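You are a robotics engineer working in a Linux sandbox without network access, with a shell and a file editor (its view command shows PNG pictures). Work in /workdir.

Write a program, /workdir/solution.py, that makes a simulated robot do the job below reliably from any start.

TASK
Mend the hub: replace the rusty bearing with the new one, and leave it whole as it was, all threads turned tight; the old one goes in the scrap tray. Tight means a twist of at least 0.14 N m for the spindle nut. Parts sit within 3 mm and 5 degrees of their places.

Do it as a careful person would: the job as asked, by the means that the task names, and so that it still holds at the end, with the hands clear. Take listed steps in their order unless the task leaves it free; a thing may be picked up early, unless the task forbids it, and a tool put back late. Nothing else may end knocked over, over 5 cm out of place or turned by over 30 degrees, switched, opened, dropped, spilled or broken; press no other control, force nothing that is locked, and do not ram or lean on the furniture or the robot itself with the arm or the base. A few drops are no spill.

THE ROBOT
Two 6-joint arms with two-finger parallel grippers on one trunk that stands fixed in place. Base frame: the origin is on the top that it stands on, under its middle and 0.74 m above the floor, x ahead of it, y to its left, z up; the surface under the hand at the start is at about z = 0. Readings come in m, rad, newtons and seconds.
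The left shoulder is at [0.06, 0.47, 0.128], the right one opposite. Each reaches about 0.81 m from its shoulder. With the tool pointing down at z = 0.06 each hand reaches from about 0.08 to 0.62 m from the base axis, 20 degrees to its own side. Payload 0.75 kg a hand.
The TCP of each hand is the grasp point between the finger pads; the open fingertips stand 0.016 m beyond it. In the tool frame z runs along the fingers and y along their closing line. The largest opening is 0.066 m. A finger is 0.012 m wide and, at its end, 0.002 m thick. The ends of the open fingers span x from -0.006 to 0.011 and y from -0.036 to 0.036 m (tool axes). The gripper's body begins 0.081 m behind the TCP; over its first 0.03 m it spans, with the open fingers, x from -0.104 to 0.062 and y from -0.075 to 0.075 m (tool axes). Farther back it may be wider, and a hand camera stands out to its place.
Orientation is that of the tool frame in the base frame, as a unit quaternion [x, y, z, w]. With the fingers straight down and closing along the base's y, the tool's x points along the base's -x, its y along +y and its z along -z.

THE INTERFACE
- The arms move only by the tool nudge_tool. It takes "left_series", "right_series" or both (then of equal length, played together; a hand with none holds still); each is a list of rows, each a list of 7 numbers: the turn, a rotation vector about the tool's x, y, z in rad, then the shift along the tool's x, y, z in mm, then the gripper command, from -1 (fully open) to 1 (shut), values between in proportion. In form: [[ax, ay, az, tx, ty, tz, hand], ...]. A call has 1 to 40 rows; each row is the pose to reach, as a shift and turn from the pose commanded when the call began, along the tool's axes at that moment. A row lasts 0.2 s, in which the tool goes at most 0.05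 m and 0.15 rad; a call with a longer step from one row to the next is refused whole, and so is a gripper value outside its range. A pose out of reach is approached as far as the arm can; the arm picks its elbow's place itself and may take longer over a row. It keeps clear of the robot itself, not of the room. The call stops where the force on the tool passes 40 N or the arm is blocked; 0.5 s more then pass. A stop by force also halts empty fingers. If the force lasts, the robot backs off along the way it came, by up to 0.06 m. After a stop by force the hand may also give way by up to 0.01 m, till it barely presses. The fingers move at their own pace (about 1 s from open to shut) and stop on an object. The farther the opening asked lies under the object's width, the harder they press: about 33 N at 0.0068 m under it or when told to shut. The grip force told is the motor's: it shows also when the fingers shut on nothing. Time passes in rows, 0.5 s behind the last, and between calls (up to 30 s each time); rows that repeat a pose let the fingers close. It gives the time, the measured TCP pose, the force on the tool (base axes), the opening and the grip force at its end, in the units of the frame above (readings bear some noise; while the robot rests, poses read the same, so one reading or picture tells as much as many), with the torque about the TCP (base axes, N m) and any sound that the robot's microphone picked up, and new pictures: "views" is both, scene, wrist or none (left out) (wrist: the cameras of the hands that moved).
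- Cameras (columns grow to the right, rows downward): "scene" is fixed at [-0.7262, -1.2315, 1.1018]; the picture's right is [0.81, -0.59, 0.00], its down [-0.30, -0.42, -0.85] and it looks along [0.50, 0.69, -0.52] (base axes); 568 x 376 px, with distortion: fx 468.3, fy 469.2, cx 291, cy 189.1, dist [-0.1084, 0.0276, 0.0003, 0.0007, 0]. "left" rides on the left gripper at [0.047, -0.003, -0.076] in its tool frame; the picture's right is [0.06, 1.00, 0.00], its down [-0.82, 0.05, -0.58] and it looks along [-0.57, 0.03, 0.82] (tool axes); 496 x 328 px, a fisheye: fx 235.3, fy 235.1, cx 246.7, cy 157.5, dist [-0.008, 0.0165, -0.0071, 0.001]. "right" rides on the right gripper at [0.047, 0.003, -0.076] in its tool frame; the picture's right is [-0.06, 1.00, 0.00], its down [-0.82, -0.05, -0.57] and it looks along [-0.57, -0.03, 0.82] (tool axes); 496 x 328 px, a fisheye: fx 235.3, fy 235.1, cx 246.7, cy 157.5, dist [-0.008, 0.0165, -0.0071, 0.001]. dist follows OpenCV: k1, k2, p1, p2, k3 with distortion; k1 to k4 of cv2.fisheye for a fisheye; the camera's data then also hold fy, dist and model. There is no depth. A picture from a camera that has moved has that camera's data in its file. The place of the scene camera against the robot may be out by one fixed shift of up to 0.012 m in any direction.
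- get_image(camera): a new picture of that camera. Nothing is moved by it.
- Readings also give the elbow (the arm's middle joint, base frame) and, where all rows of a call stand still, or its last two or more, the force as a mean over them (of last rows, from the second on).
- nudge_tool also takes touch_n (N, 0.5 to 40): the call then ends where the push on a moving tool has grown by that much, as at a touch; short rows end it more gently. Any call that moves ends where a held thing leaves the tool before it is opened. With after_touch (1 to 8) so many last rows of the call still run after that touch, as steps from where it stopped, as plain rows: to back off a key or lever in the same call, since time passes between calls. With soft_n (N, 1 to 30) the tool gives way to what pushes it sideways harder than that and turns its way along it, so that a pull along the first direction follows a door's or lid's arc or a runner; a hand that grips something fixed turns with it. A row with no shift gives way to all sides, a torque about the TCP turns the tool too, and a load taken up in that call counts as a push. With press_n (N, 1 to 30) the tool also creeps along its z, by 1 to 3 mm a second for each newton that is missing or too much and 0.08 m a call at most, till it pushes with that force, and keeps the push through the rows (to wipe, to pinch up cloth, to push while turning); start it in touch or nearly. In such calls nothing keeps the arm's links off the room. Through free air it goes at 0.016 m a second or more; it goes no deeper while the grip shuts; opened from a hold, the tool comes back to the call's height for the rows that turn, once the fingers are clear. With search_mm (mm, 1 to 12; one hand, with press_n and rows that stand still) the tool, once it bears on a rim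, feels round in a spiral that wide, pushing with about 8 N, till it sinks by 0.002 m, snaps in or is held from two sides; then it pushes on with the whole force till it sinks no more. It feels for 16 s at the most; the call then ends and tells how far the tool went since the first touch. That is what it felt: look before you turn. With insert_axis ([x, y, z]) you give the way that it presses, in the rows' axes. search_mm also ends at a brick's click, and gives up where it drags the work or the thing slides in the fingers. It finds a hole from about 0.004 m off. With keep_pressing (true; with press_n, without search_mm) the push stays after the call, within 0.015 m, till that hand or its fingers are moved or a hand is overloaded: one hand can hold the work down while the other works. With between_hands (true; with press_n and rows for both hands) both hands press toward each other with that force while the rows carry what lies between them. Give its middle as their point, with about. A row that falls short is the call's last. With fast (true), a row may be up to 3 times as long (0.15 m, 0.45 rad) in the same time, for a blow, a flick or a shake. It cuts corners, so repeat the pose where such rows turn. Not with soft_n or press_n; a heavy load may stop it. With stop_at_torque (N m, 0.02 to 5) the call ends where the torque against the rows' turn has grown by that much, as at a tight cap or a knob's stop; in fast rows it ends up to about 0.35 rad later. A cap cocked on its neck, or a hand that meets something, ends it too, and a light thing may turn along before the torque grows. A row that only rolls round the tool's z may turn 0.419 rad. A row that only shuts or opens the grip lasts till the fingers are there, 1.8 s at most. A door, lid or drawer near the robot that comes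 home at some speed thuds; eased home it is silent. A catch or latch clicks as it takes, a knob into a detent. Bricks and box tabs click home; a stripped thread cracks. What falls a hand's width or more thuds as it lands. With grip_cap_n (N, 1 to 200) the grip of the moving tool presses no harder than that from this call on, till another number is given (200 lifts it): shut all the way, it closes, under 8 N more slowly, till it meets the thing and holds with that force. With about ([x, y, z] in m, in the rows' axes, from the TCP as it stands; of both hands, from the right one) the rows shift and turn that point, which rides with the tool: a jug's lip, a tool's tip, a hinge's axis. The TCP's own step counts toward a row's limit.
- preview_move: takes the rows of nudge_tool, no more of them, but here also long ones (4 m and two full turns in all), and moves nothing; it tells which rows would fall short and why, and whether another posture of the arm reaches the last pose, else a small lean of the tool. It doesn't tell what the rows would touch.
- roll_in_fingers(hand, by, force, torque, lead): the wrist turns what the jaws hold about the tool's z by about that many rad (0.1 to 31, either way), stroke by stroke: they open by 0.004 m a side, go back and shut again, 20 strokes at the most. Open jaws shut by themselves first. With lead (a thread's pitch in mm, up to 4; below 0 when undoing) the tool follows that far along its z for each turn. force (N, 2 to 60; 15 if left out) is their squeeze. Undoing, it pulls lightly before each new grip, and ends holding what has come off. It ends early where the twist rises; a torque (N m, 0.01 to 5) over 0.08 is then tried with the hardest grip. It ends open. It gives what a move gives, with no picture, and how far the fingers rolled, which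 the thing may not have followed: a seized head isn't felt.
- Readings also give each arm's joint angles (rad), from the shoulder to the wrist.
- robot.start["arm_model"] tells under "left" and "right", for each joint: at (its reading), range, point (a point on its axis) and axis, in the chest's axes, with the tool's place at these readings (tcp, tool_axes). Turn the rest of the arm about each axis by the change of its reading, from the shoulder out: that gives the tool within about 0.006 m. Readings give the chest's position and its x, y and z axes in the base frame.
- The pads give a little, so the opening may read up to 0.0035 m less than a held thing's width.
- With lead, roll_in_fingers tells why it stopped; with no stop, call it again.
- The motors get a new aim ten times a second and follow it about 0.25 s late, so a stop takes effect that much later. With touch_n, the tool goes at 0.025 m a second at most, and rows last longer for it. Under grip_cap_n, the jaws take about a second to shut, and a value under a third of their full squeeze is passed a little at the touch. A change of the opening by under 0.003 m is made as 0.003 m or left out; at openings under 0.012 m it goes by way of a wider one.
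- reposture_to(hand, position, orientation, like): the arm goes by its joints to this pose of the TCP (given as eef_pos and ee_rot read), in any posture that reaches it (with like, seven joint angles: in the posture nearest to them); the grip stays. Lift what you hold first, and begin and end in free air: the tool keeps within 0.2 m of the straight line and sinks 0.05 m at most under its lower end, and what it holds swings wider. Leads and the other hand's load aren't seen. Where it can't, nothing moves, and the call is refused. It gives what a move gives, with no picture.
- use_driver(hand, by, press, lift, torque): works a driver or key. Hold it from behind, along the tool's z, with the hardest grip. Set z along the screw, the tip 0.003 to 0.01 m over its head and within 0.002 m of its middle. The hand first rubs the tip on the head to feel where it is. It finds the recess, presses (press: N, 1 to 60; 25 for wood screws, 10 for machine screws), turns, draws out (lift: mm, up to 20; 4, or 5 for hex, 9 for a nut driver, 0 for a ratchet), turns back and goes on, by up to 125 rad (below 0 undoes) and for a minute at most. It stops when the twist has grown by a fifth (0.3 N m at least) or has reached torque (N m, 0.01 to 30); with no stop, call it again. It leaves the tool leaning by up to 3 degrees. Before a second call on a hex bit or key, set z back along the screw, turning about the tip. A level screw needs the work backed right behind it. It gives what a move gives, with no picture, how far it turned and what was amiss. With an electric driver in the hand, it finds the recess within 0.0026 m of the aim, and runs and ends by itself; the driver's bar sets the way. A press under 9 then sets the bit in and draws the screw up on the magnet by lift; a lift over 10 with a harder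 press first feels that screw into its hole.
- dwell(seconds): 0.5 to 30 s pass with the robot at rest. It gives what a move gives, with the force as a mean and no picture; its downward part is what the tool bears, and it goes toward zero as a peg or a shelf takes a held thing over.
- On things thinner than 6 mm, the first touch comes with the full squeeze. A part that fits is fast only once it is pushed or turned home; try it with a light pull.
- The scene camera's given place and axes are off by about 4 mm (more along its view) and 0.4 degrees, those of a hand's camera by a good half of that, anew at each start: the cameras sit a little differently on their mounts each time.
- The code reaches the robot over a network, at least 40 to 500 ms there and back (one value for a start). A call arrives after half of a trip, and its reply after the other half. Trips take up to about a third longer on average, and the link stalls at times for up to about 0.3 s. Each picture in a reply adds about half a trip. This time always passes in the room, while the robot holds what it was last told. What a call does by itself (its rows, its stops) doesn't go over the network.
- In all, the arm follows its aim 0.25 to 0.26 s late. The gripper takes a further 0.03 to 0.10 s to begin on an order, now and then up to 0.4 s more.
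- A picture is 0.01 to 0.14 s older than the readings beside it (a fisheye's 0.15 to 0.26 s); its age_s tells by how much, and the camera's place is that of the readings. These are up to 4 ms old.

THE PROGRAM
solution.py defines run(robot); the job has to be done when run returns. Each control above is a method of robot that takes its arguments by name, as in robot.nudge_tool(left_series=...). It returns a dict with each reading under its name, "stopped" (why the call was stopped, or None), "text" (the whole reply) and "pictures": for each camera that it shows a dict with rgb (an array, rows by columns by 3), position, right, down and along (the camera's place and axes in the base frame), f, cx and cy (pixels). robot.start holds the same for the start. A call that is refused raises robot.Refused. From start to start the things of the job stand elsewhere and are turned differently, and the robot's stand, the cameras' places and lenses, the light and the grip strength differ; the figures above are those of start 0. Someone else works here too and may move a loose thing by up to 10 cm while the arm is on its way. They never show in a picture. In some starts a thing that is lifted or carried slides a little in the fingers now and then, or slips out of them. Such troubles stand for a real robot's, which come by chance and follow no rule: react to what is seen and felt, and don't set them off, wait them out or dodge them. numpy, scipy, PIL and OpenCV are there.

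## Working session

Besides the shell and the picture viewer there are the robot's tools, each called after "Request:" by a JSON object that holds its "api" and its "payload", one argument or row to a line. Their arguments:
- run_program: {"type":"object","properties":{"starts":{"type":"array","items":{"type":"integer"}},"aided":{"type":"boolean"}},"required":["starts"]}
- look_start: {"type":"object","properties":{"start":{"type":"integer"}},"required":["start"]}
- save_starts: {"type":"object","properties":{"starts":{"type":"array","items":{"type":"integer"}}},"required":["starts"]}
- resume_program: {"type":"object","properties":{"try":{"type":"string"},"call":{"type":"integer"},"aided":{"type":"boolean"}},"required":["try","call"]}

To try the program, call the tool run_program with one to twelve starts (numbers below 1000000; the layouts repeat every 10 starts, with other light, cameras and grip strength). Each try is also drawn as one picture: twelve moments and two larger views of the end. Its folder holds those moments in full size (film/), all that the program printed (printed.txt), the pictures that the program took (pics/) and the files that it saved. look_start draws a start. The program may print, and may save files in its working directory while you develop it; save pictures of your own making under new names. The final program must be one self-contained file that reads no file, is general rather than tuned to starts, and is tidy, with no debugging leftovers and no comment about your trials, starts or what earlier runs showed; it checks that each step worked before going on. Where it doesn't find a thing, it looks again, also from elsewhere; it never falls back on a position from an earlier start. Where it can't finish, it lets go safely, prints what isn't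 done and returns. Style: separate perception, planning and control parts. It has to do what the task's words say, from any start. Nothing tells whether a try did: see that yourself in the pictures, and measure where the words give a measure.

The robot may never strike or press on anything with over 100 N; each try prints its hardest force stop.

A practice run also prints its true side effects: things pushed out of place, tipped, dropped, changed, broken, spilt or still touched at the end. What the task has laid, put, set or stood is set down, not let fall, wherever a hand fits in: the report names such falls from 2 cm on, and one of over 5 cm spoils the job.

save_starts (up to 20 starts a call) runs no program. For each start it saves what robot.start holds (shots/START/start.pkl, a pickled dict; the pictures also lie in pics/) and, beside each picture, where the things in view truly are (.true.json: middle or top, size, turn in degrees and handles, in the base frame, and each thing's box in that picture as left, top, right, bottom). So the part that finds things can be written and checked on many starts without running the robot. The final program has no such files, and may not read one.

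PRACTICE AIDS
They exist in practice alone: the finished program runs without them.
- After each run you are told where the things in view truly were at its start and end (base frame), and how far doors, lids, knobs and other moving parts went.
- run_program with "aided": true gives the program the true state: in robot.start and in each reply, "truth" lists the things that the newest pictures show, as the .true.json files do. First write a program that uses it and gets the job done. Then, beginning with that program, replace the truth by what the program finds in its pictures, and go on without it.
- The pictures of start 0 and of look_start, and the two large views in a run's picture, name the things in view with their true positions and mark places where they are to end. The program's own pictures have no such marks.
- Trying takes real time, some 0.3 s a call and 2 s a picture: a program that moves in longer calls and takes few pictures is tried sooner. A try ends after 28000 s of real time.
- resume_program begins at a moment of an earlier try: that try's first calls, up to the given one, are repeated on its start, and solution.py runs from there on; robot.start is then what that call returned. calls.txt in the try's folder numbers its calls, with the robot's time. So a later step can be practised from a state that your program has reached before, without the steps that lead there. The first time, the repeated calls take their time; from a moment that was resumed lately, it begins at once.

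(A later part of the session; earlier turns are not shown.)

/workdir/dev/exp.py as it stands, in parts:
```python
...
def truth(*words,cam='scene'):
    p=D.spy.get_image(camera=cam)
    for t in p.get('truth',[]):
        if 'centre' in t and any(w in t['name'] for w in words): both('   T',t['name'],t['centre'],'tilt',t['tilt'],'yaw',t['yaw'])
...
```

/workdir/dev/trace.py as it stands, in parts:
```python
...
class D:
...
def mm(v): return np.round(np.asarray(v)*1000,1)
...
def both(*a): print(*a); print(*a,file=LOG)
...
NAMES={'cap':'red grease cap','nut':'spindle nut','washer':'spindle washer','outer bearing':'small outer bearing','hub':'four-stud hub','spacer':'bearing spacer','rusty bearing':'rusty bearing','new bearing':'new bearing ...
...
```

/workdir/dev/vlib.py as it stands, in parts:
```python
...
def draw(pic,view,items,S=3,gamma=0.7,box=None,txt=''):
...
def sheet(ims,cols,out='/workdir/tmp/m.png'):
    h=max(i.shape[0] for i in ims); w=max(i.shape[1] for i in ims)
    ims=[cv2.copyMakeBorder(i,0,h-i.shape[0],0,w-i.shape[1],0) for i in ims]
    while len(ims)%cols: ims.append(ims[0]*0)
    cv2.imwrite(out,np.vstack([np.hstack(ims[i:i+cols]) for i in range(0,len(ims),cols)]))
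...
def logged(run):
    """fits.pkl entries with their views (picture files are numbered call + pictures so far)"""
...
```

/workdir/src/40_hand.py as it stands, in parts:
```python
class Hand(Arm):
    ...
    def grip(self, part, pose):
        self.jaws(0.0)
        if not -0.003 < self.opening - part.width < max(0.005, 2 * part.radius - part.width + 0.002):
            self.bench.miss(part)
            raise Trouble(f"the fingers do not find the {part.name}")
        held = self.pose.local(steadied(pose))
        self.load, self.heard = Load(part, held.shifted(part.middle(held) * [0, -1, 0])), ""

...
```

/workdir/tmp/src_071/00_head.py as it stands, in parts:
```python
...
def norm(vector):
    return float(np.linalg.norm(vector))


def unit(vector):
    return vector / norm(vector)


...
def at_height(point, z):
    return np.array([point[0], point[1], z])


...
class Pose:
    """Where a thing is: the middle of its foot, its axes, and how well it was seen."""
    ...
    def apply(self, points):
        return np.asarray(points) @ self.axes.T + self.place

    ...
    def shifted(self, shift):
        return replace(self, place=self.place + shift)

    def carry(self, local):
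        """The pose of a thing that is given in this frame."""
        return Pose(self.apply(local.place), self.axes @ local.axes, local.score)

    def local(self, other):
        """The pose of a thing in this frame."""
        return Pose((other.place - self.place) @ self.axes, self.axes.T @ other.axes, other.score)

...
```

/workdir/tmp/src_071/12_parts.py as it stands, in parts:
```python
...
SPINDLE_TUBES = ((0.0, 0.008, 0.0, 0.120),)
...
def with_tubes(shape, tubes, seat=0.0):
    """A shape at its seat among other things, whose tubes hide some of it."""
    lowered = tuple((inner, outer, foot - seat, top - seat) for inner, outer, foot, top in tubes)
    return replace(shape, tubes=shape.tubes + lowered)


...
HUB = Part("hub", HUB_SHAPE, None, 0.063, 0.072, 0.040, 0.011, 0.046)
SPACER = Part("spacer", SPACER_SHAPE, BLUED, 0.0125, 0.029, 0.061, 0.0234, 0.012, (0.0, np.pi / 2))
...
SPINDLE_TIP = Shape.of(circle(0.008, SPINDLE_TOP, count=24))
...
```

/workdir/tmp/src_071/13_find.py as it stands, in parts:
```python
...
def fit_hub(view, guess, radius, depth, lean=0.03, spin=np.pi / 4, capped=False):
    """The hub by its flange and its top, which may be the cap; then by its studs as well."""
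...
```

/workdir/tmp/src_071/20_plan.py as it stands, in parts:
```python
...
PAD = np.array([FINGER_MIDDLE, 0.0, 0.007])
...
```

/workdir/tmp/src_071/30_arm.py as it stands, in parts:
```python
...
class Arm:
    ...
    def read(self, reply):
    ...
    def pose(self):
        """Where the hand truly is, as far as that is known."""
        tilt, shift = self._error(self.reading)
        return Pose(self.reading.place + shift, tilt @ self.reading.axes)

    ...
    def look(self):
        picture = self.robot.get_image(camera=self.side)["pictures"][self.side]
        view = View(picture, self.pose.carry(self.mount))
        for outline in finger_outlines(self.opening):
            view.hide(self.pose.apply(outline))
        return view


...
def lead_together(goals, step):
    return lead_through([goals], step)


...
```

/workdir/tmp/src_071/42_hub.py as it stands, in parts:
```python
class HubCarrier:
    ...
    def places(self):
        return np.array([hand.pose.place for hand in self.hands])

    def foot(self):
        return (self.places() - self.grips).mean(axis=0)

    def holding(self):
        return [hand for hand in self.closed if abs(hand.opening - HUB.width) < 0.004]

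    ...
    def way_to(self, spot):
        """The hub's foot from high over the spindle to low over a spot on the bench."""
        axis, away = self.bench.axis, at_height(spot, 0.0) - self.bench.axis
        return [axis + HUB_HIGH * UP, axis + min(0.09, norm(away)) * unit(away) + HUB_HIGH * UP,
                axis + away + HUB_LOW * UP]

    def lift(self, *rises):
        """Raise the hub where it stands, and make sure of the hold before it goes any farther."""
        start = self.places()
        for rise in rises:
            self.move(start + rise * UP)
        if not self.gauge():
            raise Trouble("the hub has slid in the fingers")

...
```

Request:
{"api": "resume_program", "payload": {
  "try": "071_start6",
  "call": 482,
  "aided": true
}}

```text
start 6: the program ran to its end; ended at 983 s after 40 calls; force stops 0; side effects: none; picture: runs/072_start6/film.png
truly, at the start (base frame, m): new bearing middle [0.143, -0.106, 0.008], turned 159.0 degrees; four-stud hub middle [0.14, 0.05, 0.076], turned -90.0 degrees; red grease cap middle [0.14, 0.05, 0.125], turned -90.0 degrees; scrap tray top [0.069, 0.278, 0.004], turned -91.0 degrees; scrap tray middle [0.069, 0.278, 0.014], turned -91.0 degrees; hub leaflet middle [0.432, 0.073, 0.133], turned -101.0 degrees
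truly, at the end (base frame, m): new bearing middle [0.14, 0.05, 0.053], turned -169.0 degrees; bearing spacer middle [0.14, 0.05, 0.075], turned -94.0 degrees; four-stud hub middle [0.316, 0.01, 0.036], turned -152.0 degrees; small outer bearing middle [0.337, -0.042, 0.017], turned 48.0 degrees; spindle washer middle [0.269, 0.202, 0.002], turned 177.0 degrees; spindle nut middle [0.023, 0.152, 0.008], turned 20.0 degrees; red grease cap middle [0.193, 0.182, 0.018], turned 43.0 degrees; rusty bearing middle [0.073, 0.28, 0.012], turned -104.0 degrees; scrap tray top [0.072, 0.278, 0.004], turned -91.0 degrees; hub leaflet middle [0.489, 0.069, 0.133], turned -95.0 degrees; scrap tray middle [0.072, 0.278, 0.014], turned -91.0 degrees
row 2 foot [ 151.8 -100.2   40.2] sep 108.8 dz -4.5 L [ -3.  -2. -15.] [-0.38 -0.15 -0.04] 0.0112 R [  4.   1. -17.] [ 0.25  0.08 -0.13] 0.0112
row 4 foot [ 152.2 -100.2   58.6] sep 107.8 dz -3.8 L [ -4.  -0. -14.] [-0.29 -0.19 -0.04] 0.0112 R [  4.   2. -16.] [ 0.06  0.22 -0.04] 0.0112
row 6 foot [151.4 -94.3  77.7] sep 106.9 dz -2.6 L [  3. -18.  -8.] [-0.29 -0.14 -0.06] 0.0112 R [  2. -10. -12.] [ 0.27  0.02 -0.13] 0.0109
row 8 foot [151.7 -76.8 104.3] sep 113.0 dz 1.6 L [ 2. -3.  2.] [ 0.2   0.18 -0.08] 0.0 R [ 0. -1. -1.] [ 0.22  0.02 -0.05] 0.0
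=== CRASH ^^^^^^^^^^^^^^^^^^^^^^^^^^^^^^^^^^^^^^^^^^^^^^
  File "solution.py", line 1729, in move
    self.check_hold()
    ~~~~~~~~~~~~~~~^^
  File "solution.py", line 1669, in check_hold
    raise Trouble("a stud of the hub is not in the fingers")
<run_path>.Trouble: a stud of the hub is not in the fingers
```

```bash
cd /workdir && cat > tmp/e73.py <<'E'
def exp(job):
    c=job.carrier; b=job.bench
    inner=play
    def chopped(commands):
        n=len(next(iter(commands.values())))
        if len(commands)==2 and len(c.holding())==2 and n>6:
            for k in range(0,n):
                ok=inner({a:p[k:k+1] for a,p in commands.items()})
                l,r=job.hands
                both('row',k+1,'foot',mm(c.foot()),'sep %.1f'%(1000*norm(l.pose.place-r.pose.place)),'dz %.1f'%(1000*(l.pose.place-r.pose.place)[2]),'L',l.force.round(0),l.opening,'R',r.force.round(0),r.opening)
                if k>1:
                    for h in job.hands:
                        hub=fit_hub(h.look(),replace(c.seen[h],place=c.foot()),0.008,0.012,0.15,spin=0.15)
                        st=hub.local(Pose(h.pose.apply(PAD))).place
                        both('       ',h.side,'pad r %.1f z %.1f'%(1000*norm(st[:2]),1000*st[2]),'tilt %.1f s%.2f'%(np.degrees(hub.tilt),hub.score),D.truth[NAMES['hub']]['centre'])
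                if not ok or len(c.holding())<2: return False
            return True
        return inner(commands)
    globals()['play']=chopped
    c.grip(); c.lift(0.012,0.025)
    try: c.carry(*c.way_to(b.places[HUB].place)[::-1],step=0.012)
    except Trouble as t: both(t)
E
python3 dev/exp.py 071_start6 15 tmp/e73.py
```

```text
(no output)
```

Request:
{"api": "resume_program", "payload": {
  "try": "071_start6",
  "call": 482,
  "aided": true
}}

```text
start 6: the program ran to its end; ended at 1052 s after 94 calls; force stops 0; side effects: hub body is still touched; picture: runs/073_start6/film.png
truly, at the start (base frame, m): new bearing middle [0.143, -0.106, 0.008], turned 159.0 degrees; four-stud hub middle [0.14, 0.05, 0.076], turned -90.0 degrees; red grease cap middle [0.14, 0.05, 0.125], turned -90.0 degrees; scrap tray top [0.069, 0.278, 0.004], turned -91.0 degrees; scrap tray middle [0.069, 0.278, 0.014], turned -91.0 degrees; hub leaflet middle [0.432, 0.073, 0.133], turned -101.0 degrees
truly, at the end (base frame, m): new bearing middle [0.14, 0.05, 0.053], turned -169.0 degrees; bearing spacer middle [0.14, 0.05, 0.075], turned -94.0 degrees; four-stud hub middle [0.143, 0.049, 0.178], turned -97.0 degrees; small outer bearing middle [0.143, 0.049, 0.2], turned -91.0 degrees; spindle nut middle [0.023, 0.152, 0.008], turned 20.0 degrees; red grease cap middle [0.193, 0.182, 0.018], turned 43.0 degrees; rusty bearing middle [0.073, 0.28, 0.012], turned -104.0 degrees; scrap tray top [0.072, 0.278, 0.004], turned -91.0 degrees; hub leaflet middle [0.432, 0.073, 0.133], turned -101.0 degrees; scrap tray middle [0.072, 0.278, 0.014], turned -91.0 degrees
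 1.0 s0.45 [0.148, -0.055, 0.16]
        right pad r 50.1 z 44.8 tilt 2.7 s0.40 [0.148, -0.055, 0.16]
row 12 foot [149.2 -50.3 133.1] sep 103.8 dz -2.9 L [  3. -20.  -7.] 0.0112 R [  2. -10. -10.] 0.0109
        left pad r 49.7 z 43.7 tilt 0.7 s0.45 [0.148, -0.049, 0.169]
        right pad r 50.0 z 44.4 tilt 1.9 s0.38 [0.148, -0.048, 0.169]
row 13 foot [148.7 -43.3 142.2] sep 103.0 dz -2.1 L [  4. -18.  -5.] 0.0112 R [  1. -11. -12.] 0.0109
        left pad r 49.8 z 43.8 tilt 0.3 s0.44 [0.147, -0.042, 0.177]
        right pad r 50.0 z 44.5 tilt 1.2 s0.39 [0.147, -0.041, 0.178]
row 14 foot [148.2 -32.4 142.1] sep 103.1 dz -2.0 L [  4. -18.  -4.] 0.0112 R [  1. -10. -10.] 0.0109
        left pad r 49.8 z 43.8 tilt 0.7 s0.46 [0.147, -0.031, 0.178]
        right pad r 50.0 z 44.5 tilt 0.9 s0.37 [0.147, -0.03, 0.178]
row 15 foot [147.2 -20.8 142.5] sep 103.8 dz -1.7 L [  4. -18.  -4.] 0.0112 R [  2. -12. -11.] 0.0109
        left pad r 49.8 z 43.8 tilt 0.8 s0.46 [0.146, -0.019, 0.178]
        right pad r 50.0 z 44.9 tilt 1.2 s0.39 [0.146, -0.019, 0.178]
row 16 foot [146.6  -9.5 142. ] sep 103.4 dz -1.3 L [  4. -19.  -4.] 0.0112 R [  2. -12. -11.] 0.0109
        left pad r 49.8 z 43.8 tilt 1.0 s0.46 [0.146, -0.008, 0.177]
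        right pad r 50.0 z 44.4 tilt 1.0 s0.41 [0.146, -0.007, 0.177]
row 17 foot [146.    1.8 142.1] sep 103.5 dz -1.7 L [  5. -18.  -4.] 0.0112 R [  2. -11. -10.] 0.0109
        left pad r 49.8 z 43.8 tilt 1.1 s0.46 [0.145, 0.004, 0.177]
        right pad r 50.0 z 44.4 tilt 1.0 s0.40 [0.145, 0.004, 0.178]
row 18 foot [145.7  13.3 141.8] sep 103.6 dz -1.2 L [  5. -16.  -5.] 0.0112 R [  1. -13. -10.] 0.0109
        left pad r 49.8 z 43.8 tilt 1.3 s0.47 [0.145, 0.015, 0.177]
        right pad r 50.0 z 44.6 tilt 0.8 s0.42 [0.145, 0.015, 0.177]
row 19 foot [144.   24.9 142. ] sep 103.7 dz -0.9 L [  5. -17.  -5.] 0.0112 R [  2. -11. -10.] 0.0109
        left pad r 49.9 z 43.9 tilt 1.5 s0.45 [0.143, 0.026, 0.177]
        right pad r 50.0 z 44.7 tilt 0.8 s0.41 [0.143, 0.027, 0.177]
row 20 foot [144.1  36.2 142.5] sep 103.9 dz -0.6 L [  3. -16.  -6.] 0.0112 R [  3. -12. -10.] 0.0109
        left pad r 49.9 z 44.0 tilt 1.7 s0.43 [0.144, 0.038, 0.178]
        right pad r 49.9 z 44.8 tilt 0.9 s0.41 [0.144, 0.038, 0.178]
row 21 foot [143.5  47.4 142.9] sep 103.9 dz 0.6 L [  3. -17.  -7.] 0.0112 R [  2. -12. -11.] 0.0109
        left pad r 49.9 z 44.0 tilt 2.7 s0.43 [0.143, 0.049, 0.178]
        right pad r 49.9 z 44.8 tilt 1.6 s0.39 [0.143, 0.049, 0.178]
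```

```bash
cd /workdir && grep -E "^row|pad r" runs/073_start6/printed.txt | head -32; cat runs/072_start6/trace.txt | grep -A8 "row 6" | cut -c1-260
```

```text
row 1 foot [151.2 -99.7  31.1] sep 108.2 dz -6.3 L [ -3.  -1. -14.] 0.0109 R [  3.   2. -18.] 0.0112
row 2 foot [151.6 -99.9  40.2] sep 107.6 dz -5.7 L [ -3.  -1. -15.] 0.0112 R [  3.   1. -16.] 0.0109
row 3 foot [ 151.7 -100.6   49.9] sep 106.9 dz -5.9 L [ -3.  -1. -14.] 0.0109 R [  4.   2. -17.] 0.0112
        left pad r 49.6 z 43.9 tilt 3.4 s0.43 [0.151, -0.099, 0.086]
        right pad r 49.8 z 44.5 tilt 4.4 s0.45 [0.151, -0.099, 0.087]
row 4 foot [ 151.7 -101.5   60.2] sep 106.5 dz -4.4 L [ -4.  -1. -15.] 0.0109 R [  3.   3. -17.] 0.0109
        left pad r 49.6 z 43.8 tilt 2.2 s0.43 [0.151, -0.1, 0.096]
        right pad r 49.9 z 44.8 tilt 3.5 s0.43 [0.151, -0.1, 0.097]
row 5 foot [ 152.1 -101.9   69.3] sep 105.8 dz -3.9 L [ -2.  -1. -15.] 0.0109 R [  2.   1. -16.] 0.0109
        left pad r 49.7 z 43.9 tilt 1.8 s0.43 [0.151, -0.1, 0.105]
        right pad r 50.0 z 44.6 tilt 3.4 s0.40 [0.151, -0.1, 0.106]
row 6 foot [152.3 -95.6  80.4] sep 105.4 dz -3.6 L [  4. -19.  -7.] 0.0109 R [ -0. -11. -10.] 0.0109
        left pad r 49.7 z 43.7 tilt 1.6 s0.42 [0.151, -0.094, 0.116]
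        right pad r 50.0 z 44.5 tilt 3.0 s0.44 [0.151, -0.093, 0.116]
row 7 foot [151.5 -87.6  88.9] sep 105.4 dz -4.2 L [  4. -20.  -7.] 0.0109 R [  1. -12. -11.] 0.0109
        left pad r 49.7 z 43.8 tilt 1.7 s0.43 [0.15, -0.086, 0.125]
        right pad r 50.0 z 44.7 tilt 3.3 s0.44 [0.15, -0.085, 0.125]
row 8 foot [151.3 -80.   97.5] sep 104.7 dz -3.8 L [  4. -19.  -6.] 0.0109 R [  1. -10. -12.] 0.0109
        left pad r 49.7 z 43.7 tilt 1.5 s0.42 [0.15, -0.078, 0.133]
        right pad r 50.0 z 44.6 tilt 2.9 s0.42 [0.15, -0.078, 0.133]
row 9 foot [150.3 -72.  107.1] sep 104.3 dz -3.5 L [  4. -20.  -7.] 0.0112 R [  2. -10. -11.] 0.0109
        left pad r 49.7 z 43.7 tilt 1.4 s0.43 [0.149, -0.07, 0.143]
        right pad r 50.0 z 44.9 tilt 3.0 s0.42 [0.149, -0.07, 0.143]
row 10 foot [149.7 -64.6 115.2] sep 104.1 dz -3.6 L [  2. -18.  -6.] 0.0112 R [  1. -10. -11.] 0.0109
        left pad r 49.7 z 43.7 tilt 1.4 s0.44 [0.148, -0.063, 0.151]
        right pad r 50.0 z 44.9 tilt 2.9 s0.39 [0.148, -0.062, 0.151]
row 11 foot [149.6 -56.9 124.2] sep 103.8 dz -3.1 L [  3. -18.  -6.] 0.0112 R [  2. -12. -11.] 0.0109
        left pad r 49.7 z 43.7 tilt 1.0 s0.45 [0.148, -0.055, 0.16]
        right pad r 50.1 z 44.8 tilt 2.7 s0.40 [0.148, -0.055, 0.16]
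row 12 foot [149.2 -50.3 133.1] sep 103.8 dz -2.9 L [  3. -20.  -7.] 0.0112 R [  2. -10. -10.] 0.0109
        left pad r 49.7 z 43.7 tilt 0.7 s0.45 [0.148, -0.049, 0.169]
        right pad r 50.0 z 44.4 tilt 1.9 s0.38 [0.148, -0.048, 0.169]
row 6 foot [151.4 -94.3  77.7] sep 106.9 dz -2.6 L [  3. -18.  -8.] [-0.29 -0.14 -0.06] 0.0112 R [  2. -10. -12.] [ 0.27  0.02 -0.13] 0.0109
 522  !! stopped in row 4 (right hand): the held thing left the tool; the commanded pose is now the measured one
row 8 foot [151.7 -76.8 104.3] sep 113.0 dz 1.6 L [ 2. -3.  2.] [ 0.2   0.18 -0.08] 0.0 R [ 0. -1. -1.] [ 0.22  0.02 -0.05] 0.0
=== CRASH ^^^^^^^^^^^^^^^^^^^^^^^^^^^^^^^^^^^^^^^^^^^^^^
  File "solution.py", line 1729, in move
    self.check_hold()
    ~~~~~~~~~~~~~~~^^
  File "solution.py", line 1669, in check_hold
    raise Trouble("a stud of the hub is not in the fingers")
```

```bash
cd /workdir && grep "=== step 15" runs/071_start{0,2,5,8}/trace.txt; cat > tmp/e74.py <<'E'
def exp(job):
    c=job.carrier; b=job.bench
    c.grip(); r=D.spy.dwell(seconds=0.5); both('grip force',r['left_grasp_force'],r['right_grasp_force'])
    c.lift(0.012,0.025)
    way=c.way_to(b.places[HUB].place)[::-1]
    def report(tag):
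        out=[]
        for h in job.hands:
            hub=fit_hub(h.look(),replace(c.seen[h],place=c.foot()),0.008,0.012,0.15,spin=0.15)
            st=hub.local(Pose(h.pose.apply(PAD))).place
            out.append('%s r %.1f z %.1f tilt %.1f'%(h.side[0],1000*norm(st[:2]),1000*st[2],np.degrees(hub.tilt)))
        both(tag,mm(c.foot()),*out)
    report('start')
    try:
        for step in (0.012,0.02,0.03,0.03):
            c.carry(*way,step=step); report('up %g'%step)
            c.carry(*way[::-1][1:],at_height(way[0],0.04),step=step); report('down %g'%step)
    except Trouble as t: both(t)
E
python3 dev/exp.py 071_start0 15 tmp/e74.py
```

```text
runs/071_start0/trace.txt:=== step 15 after call 431 put back the hub
runs/071_start2/trace.txt:=== step 15 after call 429 put back the hub
runs/071_start5/trace.txt:=== step 15 after call 458 put back the hub
runs/071_start8/trace.txt:=== step 15 after call 466 put back the hub
```

Request:
{"api": "resume_program", "payload": {
  "try": "071_start0",
  "call": 431,
  "aided": true
}}

```text
start 0: the program ran to its end; ended at 957 s after 60 calls; force stops 0; side effects: hub body is still touched; picture: runs/074_start0/film.png
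truly, at the start (base frame, m): new bearing middle [0.151, -0.19, 0.008], turned 143.0 degrees; four-stud hub middle [0.14, 0.05, 0.076], turned -90.0 degrees; red grease cap middle [0.14, 0.05, 0.125], turned -90.0 degrees; scrap tray top [0.054, 0.26, 0.004], turned -103.0 degrees; hub leaflet middle [0.447, 0.123, 0.133], turned -99.0 degrees; scrap tray middle [0.054, 0.26, 0.014], turned -103.0 degrees
truly, at the end (base frame, m): new bearing middle [0.14, 0.05, 0.053], turned 168.0 degrees; bearing spacer middle [0.14, 0.05, 0.075], turned -46.0 degrees; four-stud hub middle [0.231, -0.097, 0.073], turned -88.0 degrees; small outer bearing middle [0.231, -0.1, 0.095], turned -86.0 degrees; spindle nut middle [0.259, 0.14, 0.008], turned -92.0 degrees; red grease cap middle [0.17, 0.181, 0.018], turned 34.0 degrees; rusty bearing middle [0.06, 0.252, 0.012], turned -123.0 degrees; scrap tray top [0.06, 0.257, 0.004], turned -103.0 degrees; hub leaflet middle [0.447, 0.123, 0.133], turned -99.0 degrees; scrap tray middle [0.06, 0.257, 0.014], turned -103.0 degrees
grip force 33.1 32.4
start [ 232.9 -100.4   22.3] l r 50.5 z 44.2 tilt 0.4 r r 51.6 z 44.2 tilt 1.2
up 0.012 [143.8  49.9 143.1] l r 50.5 z 44.6 tilt 1.2 r r 51.4 z 44.6 tilt 0.7
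down 0.012 [229.1 -98.   45.2] l r 50.1 z 46.1 tilt 2.6 r r 51.3 z 44.9 tilt 2.7
up 0.02 [142.4  50.2 134.8] l r 50.4 z 45.2 tilt 1.1 r r 51.5 z 45.3 tilt 2.3
down 0.02 [229.4 -98.7  44.4] l r 50.5 z 45.3 tilt 1.6 r r 51.2 z 45.5 tilt 1.0
up 0.03 [143.4  51.1 135.7] l r 50.5 z 45.5 tilt 0.7 r r 51.3 z 45.7 tilt 1.2
down 0.03 [228.6 -97.2  45. ] l r 50.4 z 46.3 tilt 1.4 r r 51.2 z 46.0 tilt 0.9
up 0.03 [141.7  50.3 134.7] l r 50.6 z 46.5 tilt 2.6 r r 51.0 z 52.7 tilt 1.2
down 0.03 [230.4 -97.8  44.4] l r 50.8 z 47.3 tilt 5.2 r r 50.7 z 52.9 tilt 4.6
```

```bash
cd /workdir; cat > tmp/e75.py <<'E'
def exp(job):
    c=job.carrier; b=job.bench
    c.grip(); r=D.spy.dwell(seconds=0.5); both('grip force',r['left_grasp_force'],r['right_grasp_force'])
    c.lift(0.012,0.025)
    def report(tag):
        out=[]
        for h in job.hands:
            hub=fit_hub(h.look(),replace(c.seen[h],place=c.foot()),0.008,0.012,0.15,spin=0.15)
            st=hub.local(Pose(h.pose.apply(PAD))).place
            out.append('%s r %.1f z %.1f tilt %.1f F%s'%(h.side[0],1000*norm(st[:2]),1000*st[2],np.degrees(hub.tilt),h.force.round(0)))
        both(tag,mm(c.foot()),*out)
    report('start')
    l,r=job.hands; line=unit(at_height(l.pose.place-r.pose.place,0))
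    for sign in (1,-1):
        for k in range(4):
            lead_together({l:l.aim.shifted(sign*0.003*line),r:r.aim.shifted(-sign*0.003*line)},0.003); report('apart %d'%(sign*6*(k+1)))
            if len(c.holding())<2: return
        lead_together({l:l.aim.shifted(-sign*0.012*line),r:r.aim.shifted(sign*0.012*line)},0.003)
E
python3 dev/exp.py 071_start6 15 tmp/e75.py
```

```text
(no output)
```

Request:
{"api": "resume_program", "payload": {
  "try": "071_start6",
  "call": 482,
  "aided": true
}}

```text
start 6: the program ran to its end; ended at 1018 s after 64 calls; force stops 0; side effects: hub body is still touched; picture: runs/075_start6/film.png
truly, at the start (base frame, m): new bearing middle [0.143, -0.106, 0.008], turned 159.0 degrees; four-stud hub middle [0.14, 0.05, 0.076], turned -90.0 degrees; red grease cap middle [0.14, 0.05, 0.125], turned -90.0 degrees; scrap tray top [0.069, 0.278, 0.004], turned -91.0 degrees; scrap tray middle [0.069, 0.278, 0.014], turned -91.0 degrees; hub leaflet middle [0.432, 0.073, 0.133], turned -101.0 degrees
truly, at the end (base frame, m): new bearing middle [0.14, 0.05, 0.053], turned -169.0 degrees; bearing spacer middle [0.14, 0.05, 0.075], turned -94.0 degrees; four-stud hub middle [0.154, -0.097, 0.06], turned -96.0 degrees; small outer bearing middle [0.154, -0.095, 0.081], turned -90.0 degrees; spindle washer middle [0.269, 0.202, 0.002], turned 177.0 degrees; spindle nut middle [0.023, 0.152, 0.008], turned 20.0 degrees; red grease cap middle [0.193, 0.182, 0.018], turned 43.0 degrees; rusty bearing middle [0.073, 0.28, 0.012], turned -104.0 degrees; scrap tray top [0.072, 0.278, 0.004], turned -91.0 degrees; hub leaflet middle [0.432, 0.073, 0.133], turned -101.0 degrees; scrap tray middle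 [0.072, 0.278, 0.014], turned -91.0 degrees
grip force 32.9 32.9
start [ 151.7 -100.4   21.1] l r 51.5 z 43.9 tilt 2.6 F[ -4.  -0. -15.] r r 52.2 z 44.4 tilt 4.1 F[  3.   1. -18.]
apart 6 [151.4 -99.9  24.8] l r 51.6 z 43.9 tilt 2.4 F[  2. -22.  -8.] r r 52.2 z 44.5 tilt 3.4 F[  7.  16. -10.]
apart 12 [ 150.5 -100.3   25.6] l r 51.7 z 43.8 tilt 2.1 F[ -0. -21.  -8.] r r 52.3 z 44.6 tilt 3.4 F[  8.  18. -10.]
apart 18 [ 149.7 -100.9   26.7] l r 52.1 z 43.8 tilt 1.5 F[  0. -25.  -7.] r r 52.4 z 44.6 tilt 3.0 F[ 11.  20. -11.]
apart 24 [ 148.9 -101.6   28.2] l r 52.3 z 43.9 tilt 1.0 F[ -3. -27.  -8.] r r 52.5 z 44.7 tilt 2.5 F[ 12.  22. -11.]
apart -6 [153.2 -99.5  23.9] l r 52.1 z 44.2 tilt 1.3 F[-7. 18. -6.] r r 52.3 z 45.0 tilt 2.6 F[ -4. -13.  -8.]
apart -12 [154.5 -98.8  23.7] l r 52.1 z 44.1 tilt 1.3 F[-5. 20. -7.] r r 52.2 z 44.9 tilt 2.9 F[ -5. -14.  -8.]
apart -18 [155.9 -98.6  22.4] l r 51.9 z 44.3 tilt 2.1 F[-3. 23. -7.] r r 52.1 z 45.0 tilt 3.2 F[ -6. -16.  -8.]
apart -24 [156.8 -98.1  22.4] l r 51.9 z 44.3 tilt 2.1 F[ 0. 18. -6.] r r 52.0 z 44.8 tilt 3.4 F[ -8. -17.  -8.]
```

```bash
cd /workdir
cat > tmp/x4.py <<'E'
exec(open('/workdir/dev/vlib.py').read())
ims=[]
for run in ('071_start1','071_start4','071_start0','063_start45'):
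    for e,v in logged('/workdir/runs/'+run):
        if e['name']!='fit' or len(e['args'])<5 or e['args'][2:]!=[0.003,0.006,0.03]: continue
        g=Pose(**e['args'][1])
        if abs(g.place[2]-SPACER.seat)>1e-4: continue
        ims.append(draw(v.pic,v,[(with_tubes(SPACER.shape,SPINDLE_TUBES,SPACER.seat),Pose(**e['pose']))],S=4,box=110,txt='%s %.2f'%(run,e['pose']['score'])))
        v.usable[:]=1; ims.append(draw(v.pic,v,[(SPINDLE_TIP,Pose(at_height(g.place,0)))],S=4,box=110)); break
sheet(ims[0::2]+ims[1::2],4)
E
python3 tmp/x4.py; for p in "spacer" "washer" "outer bearing" "new bearing" nut cap; do echo -n "$p: "; for d in runs/071_*; do grep -A6 "> confirm .* $p" $d/trace.txt | grep "< see_seat" | head -1 | sed -E 's/.* s(-?[0-9.]+)\).*/\1/' | tr '\n' ' '; done; echo; done
```

```text
spacer: 0.41 0.29 0.41 0.41 0.35 0.42 0.47 0.47 0.44 0.37 
washer: 0.66 0.64 0.52 0.55 0.56 0.61 
outer bearing: 0.76 0.67 0.36 0.76 0.82 0.78 0.79 
new bearing: 0.46 0.46 0.51 0.51 0.55 0.54 0.44 0.51 0.47 0.47 
nut: 0.55 0.64 0.60 0.53 0.56 0.55 0.53 
cap: 0.71 0.71 0.69 0.60 0.67 0.64 0.66 
```

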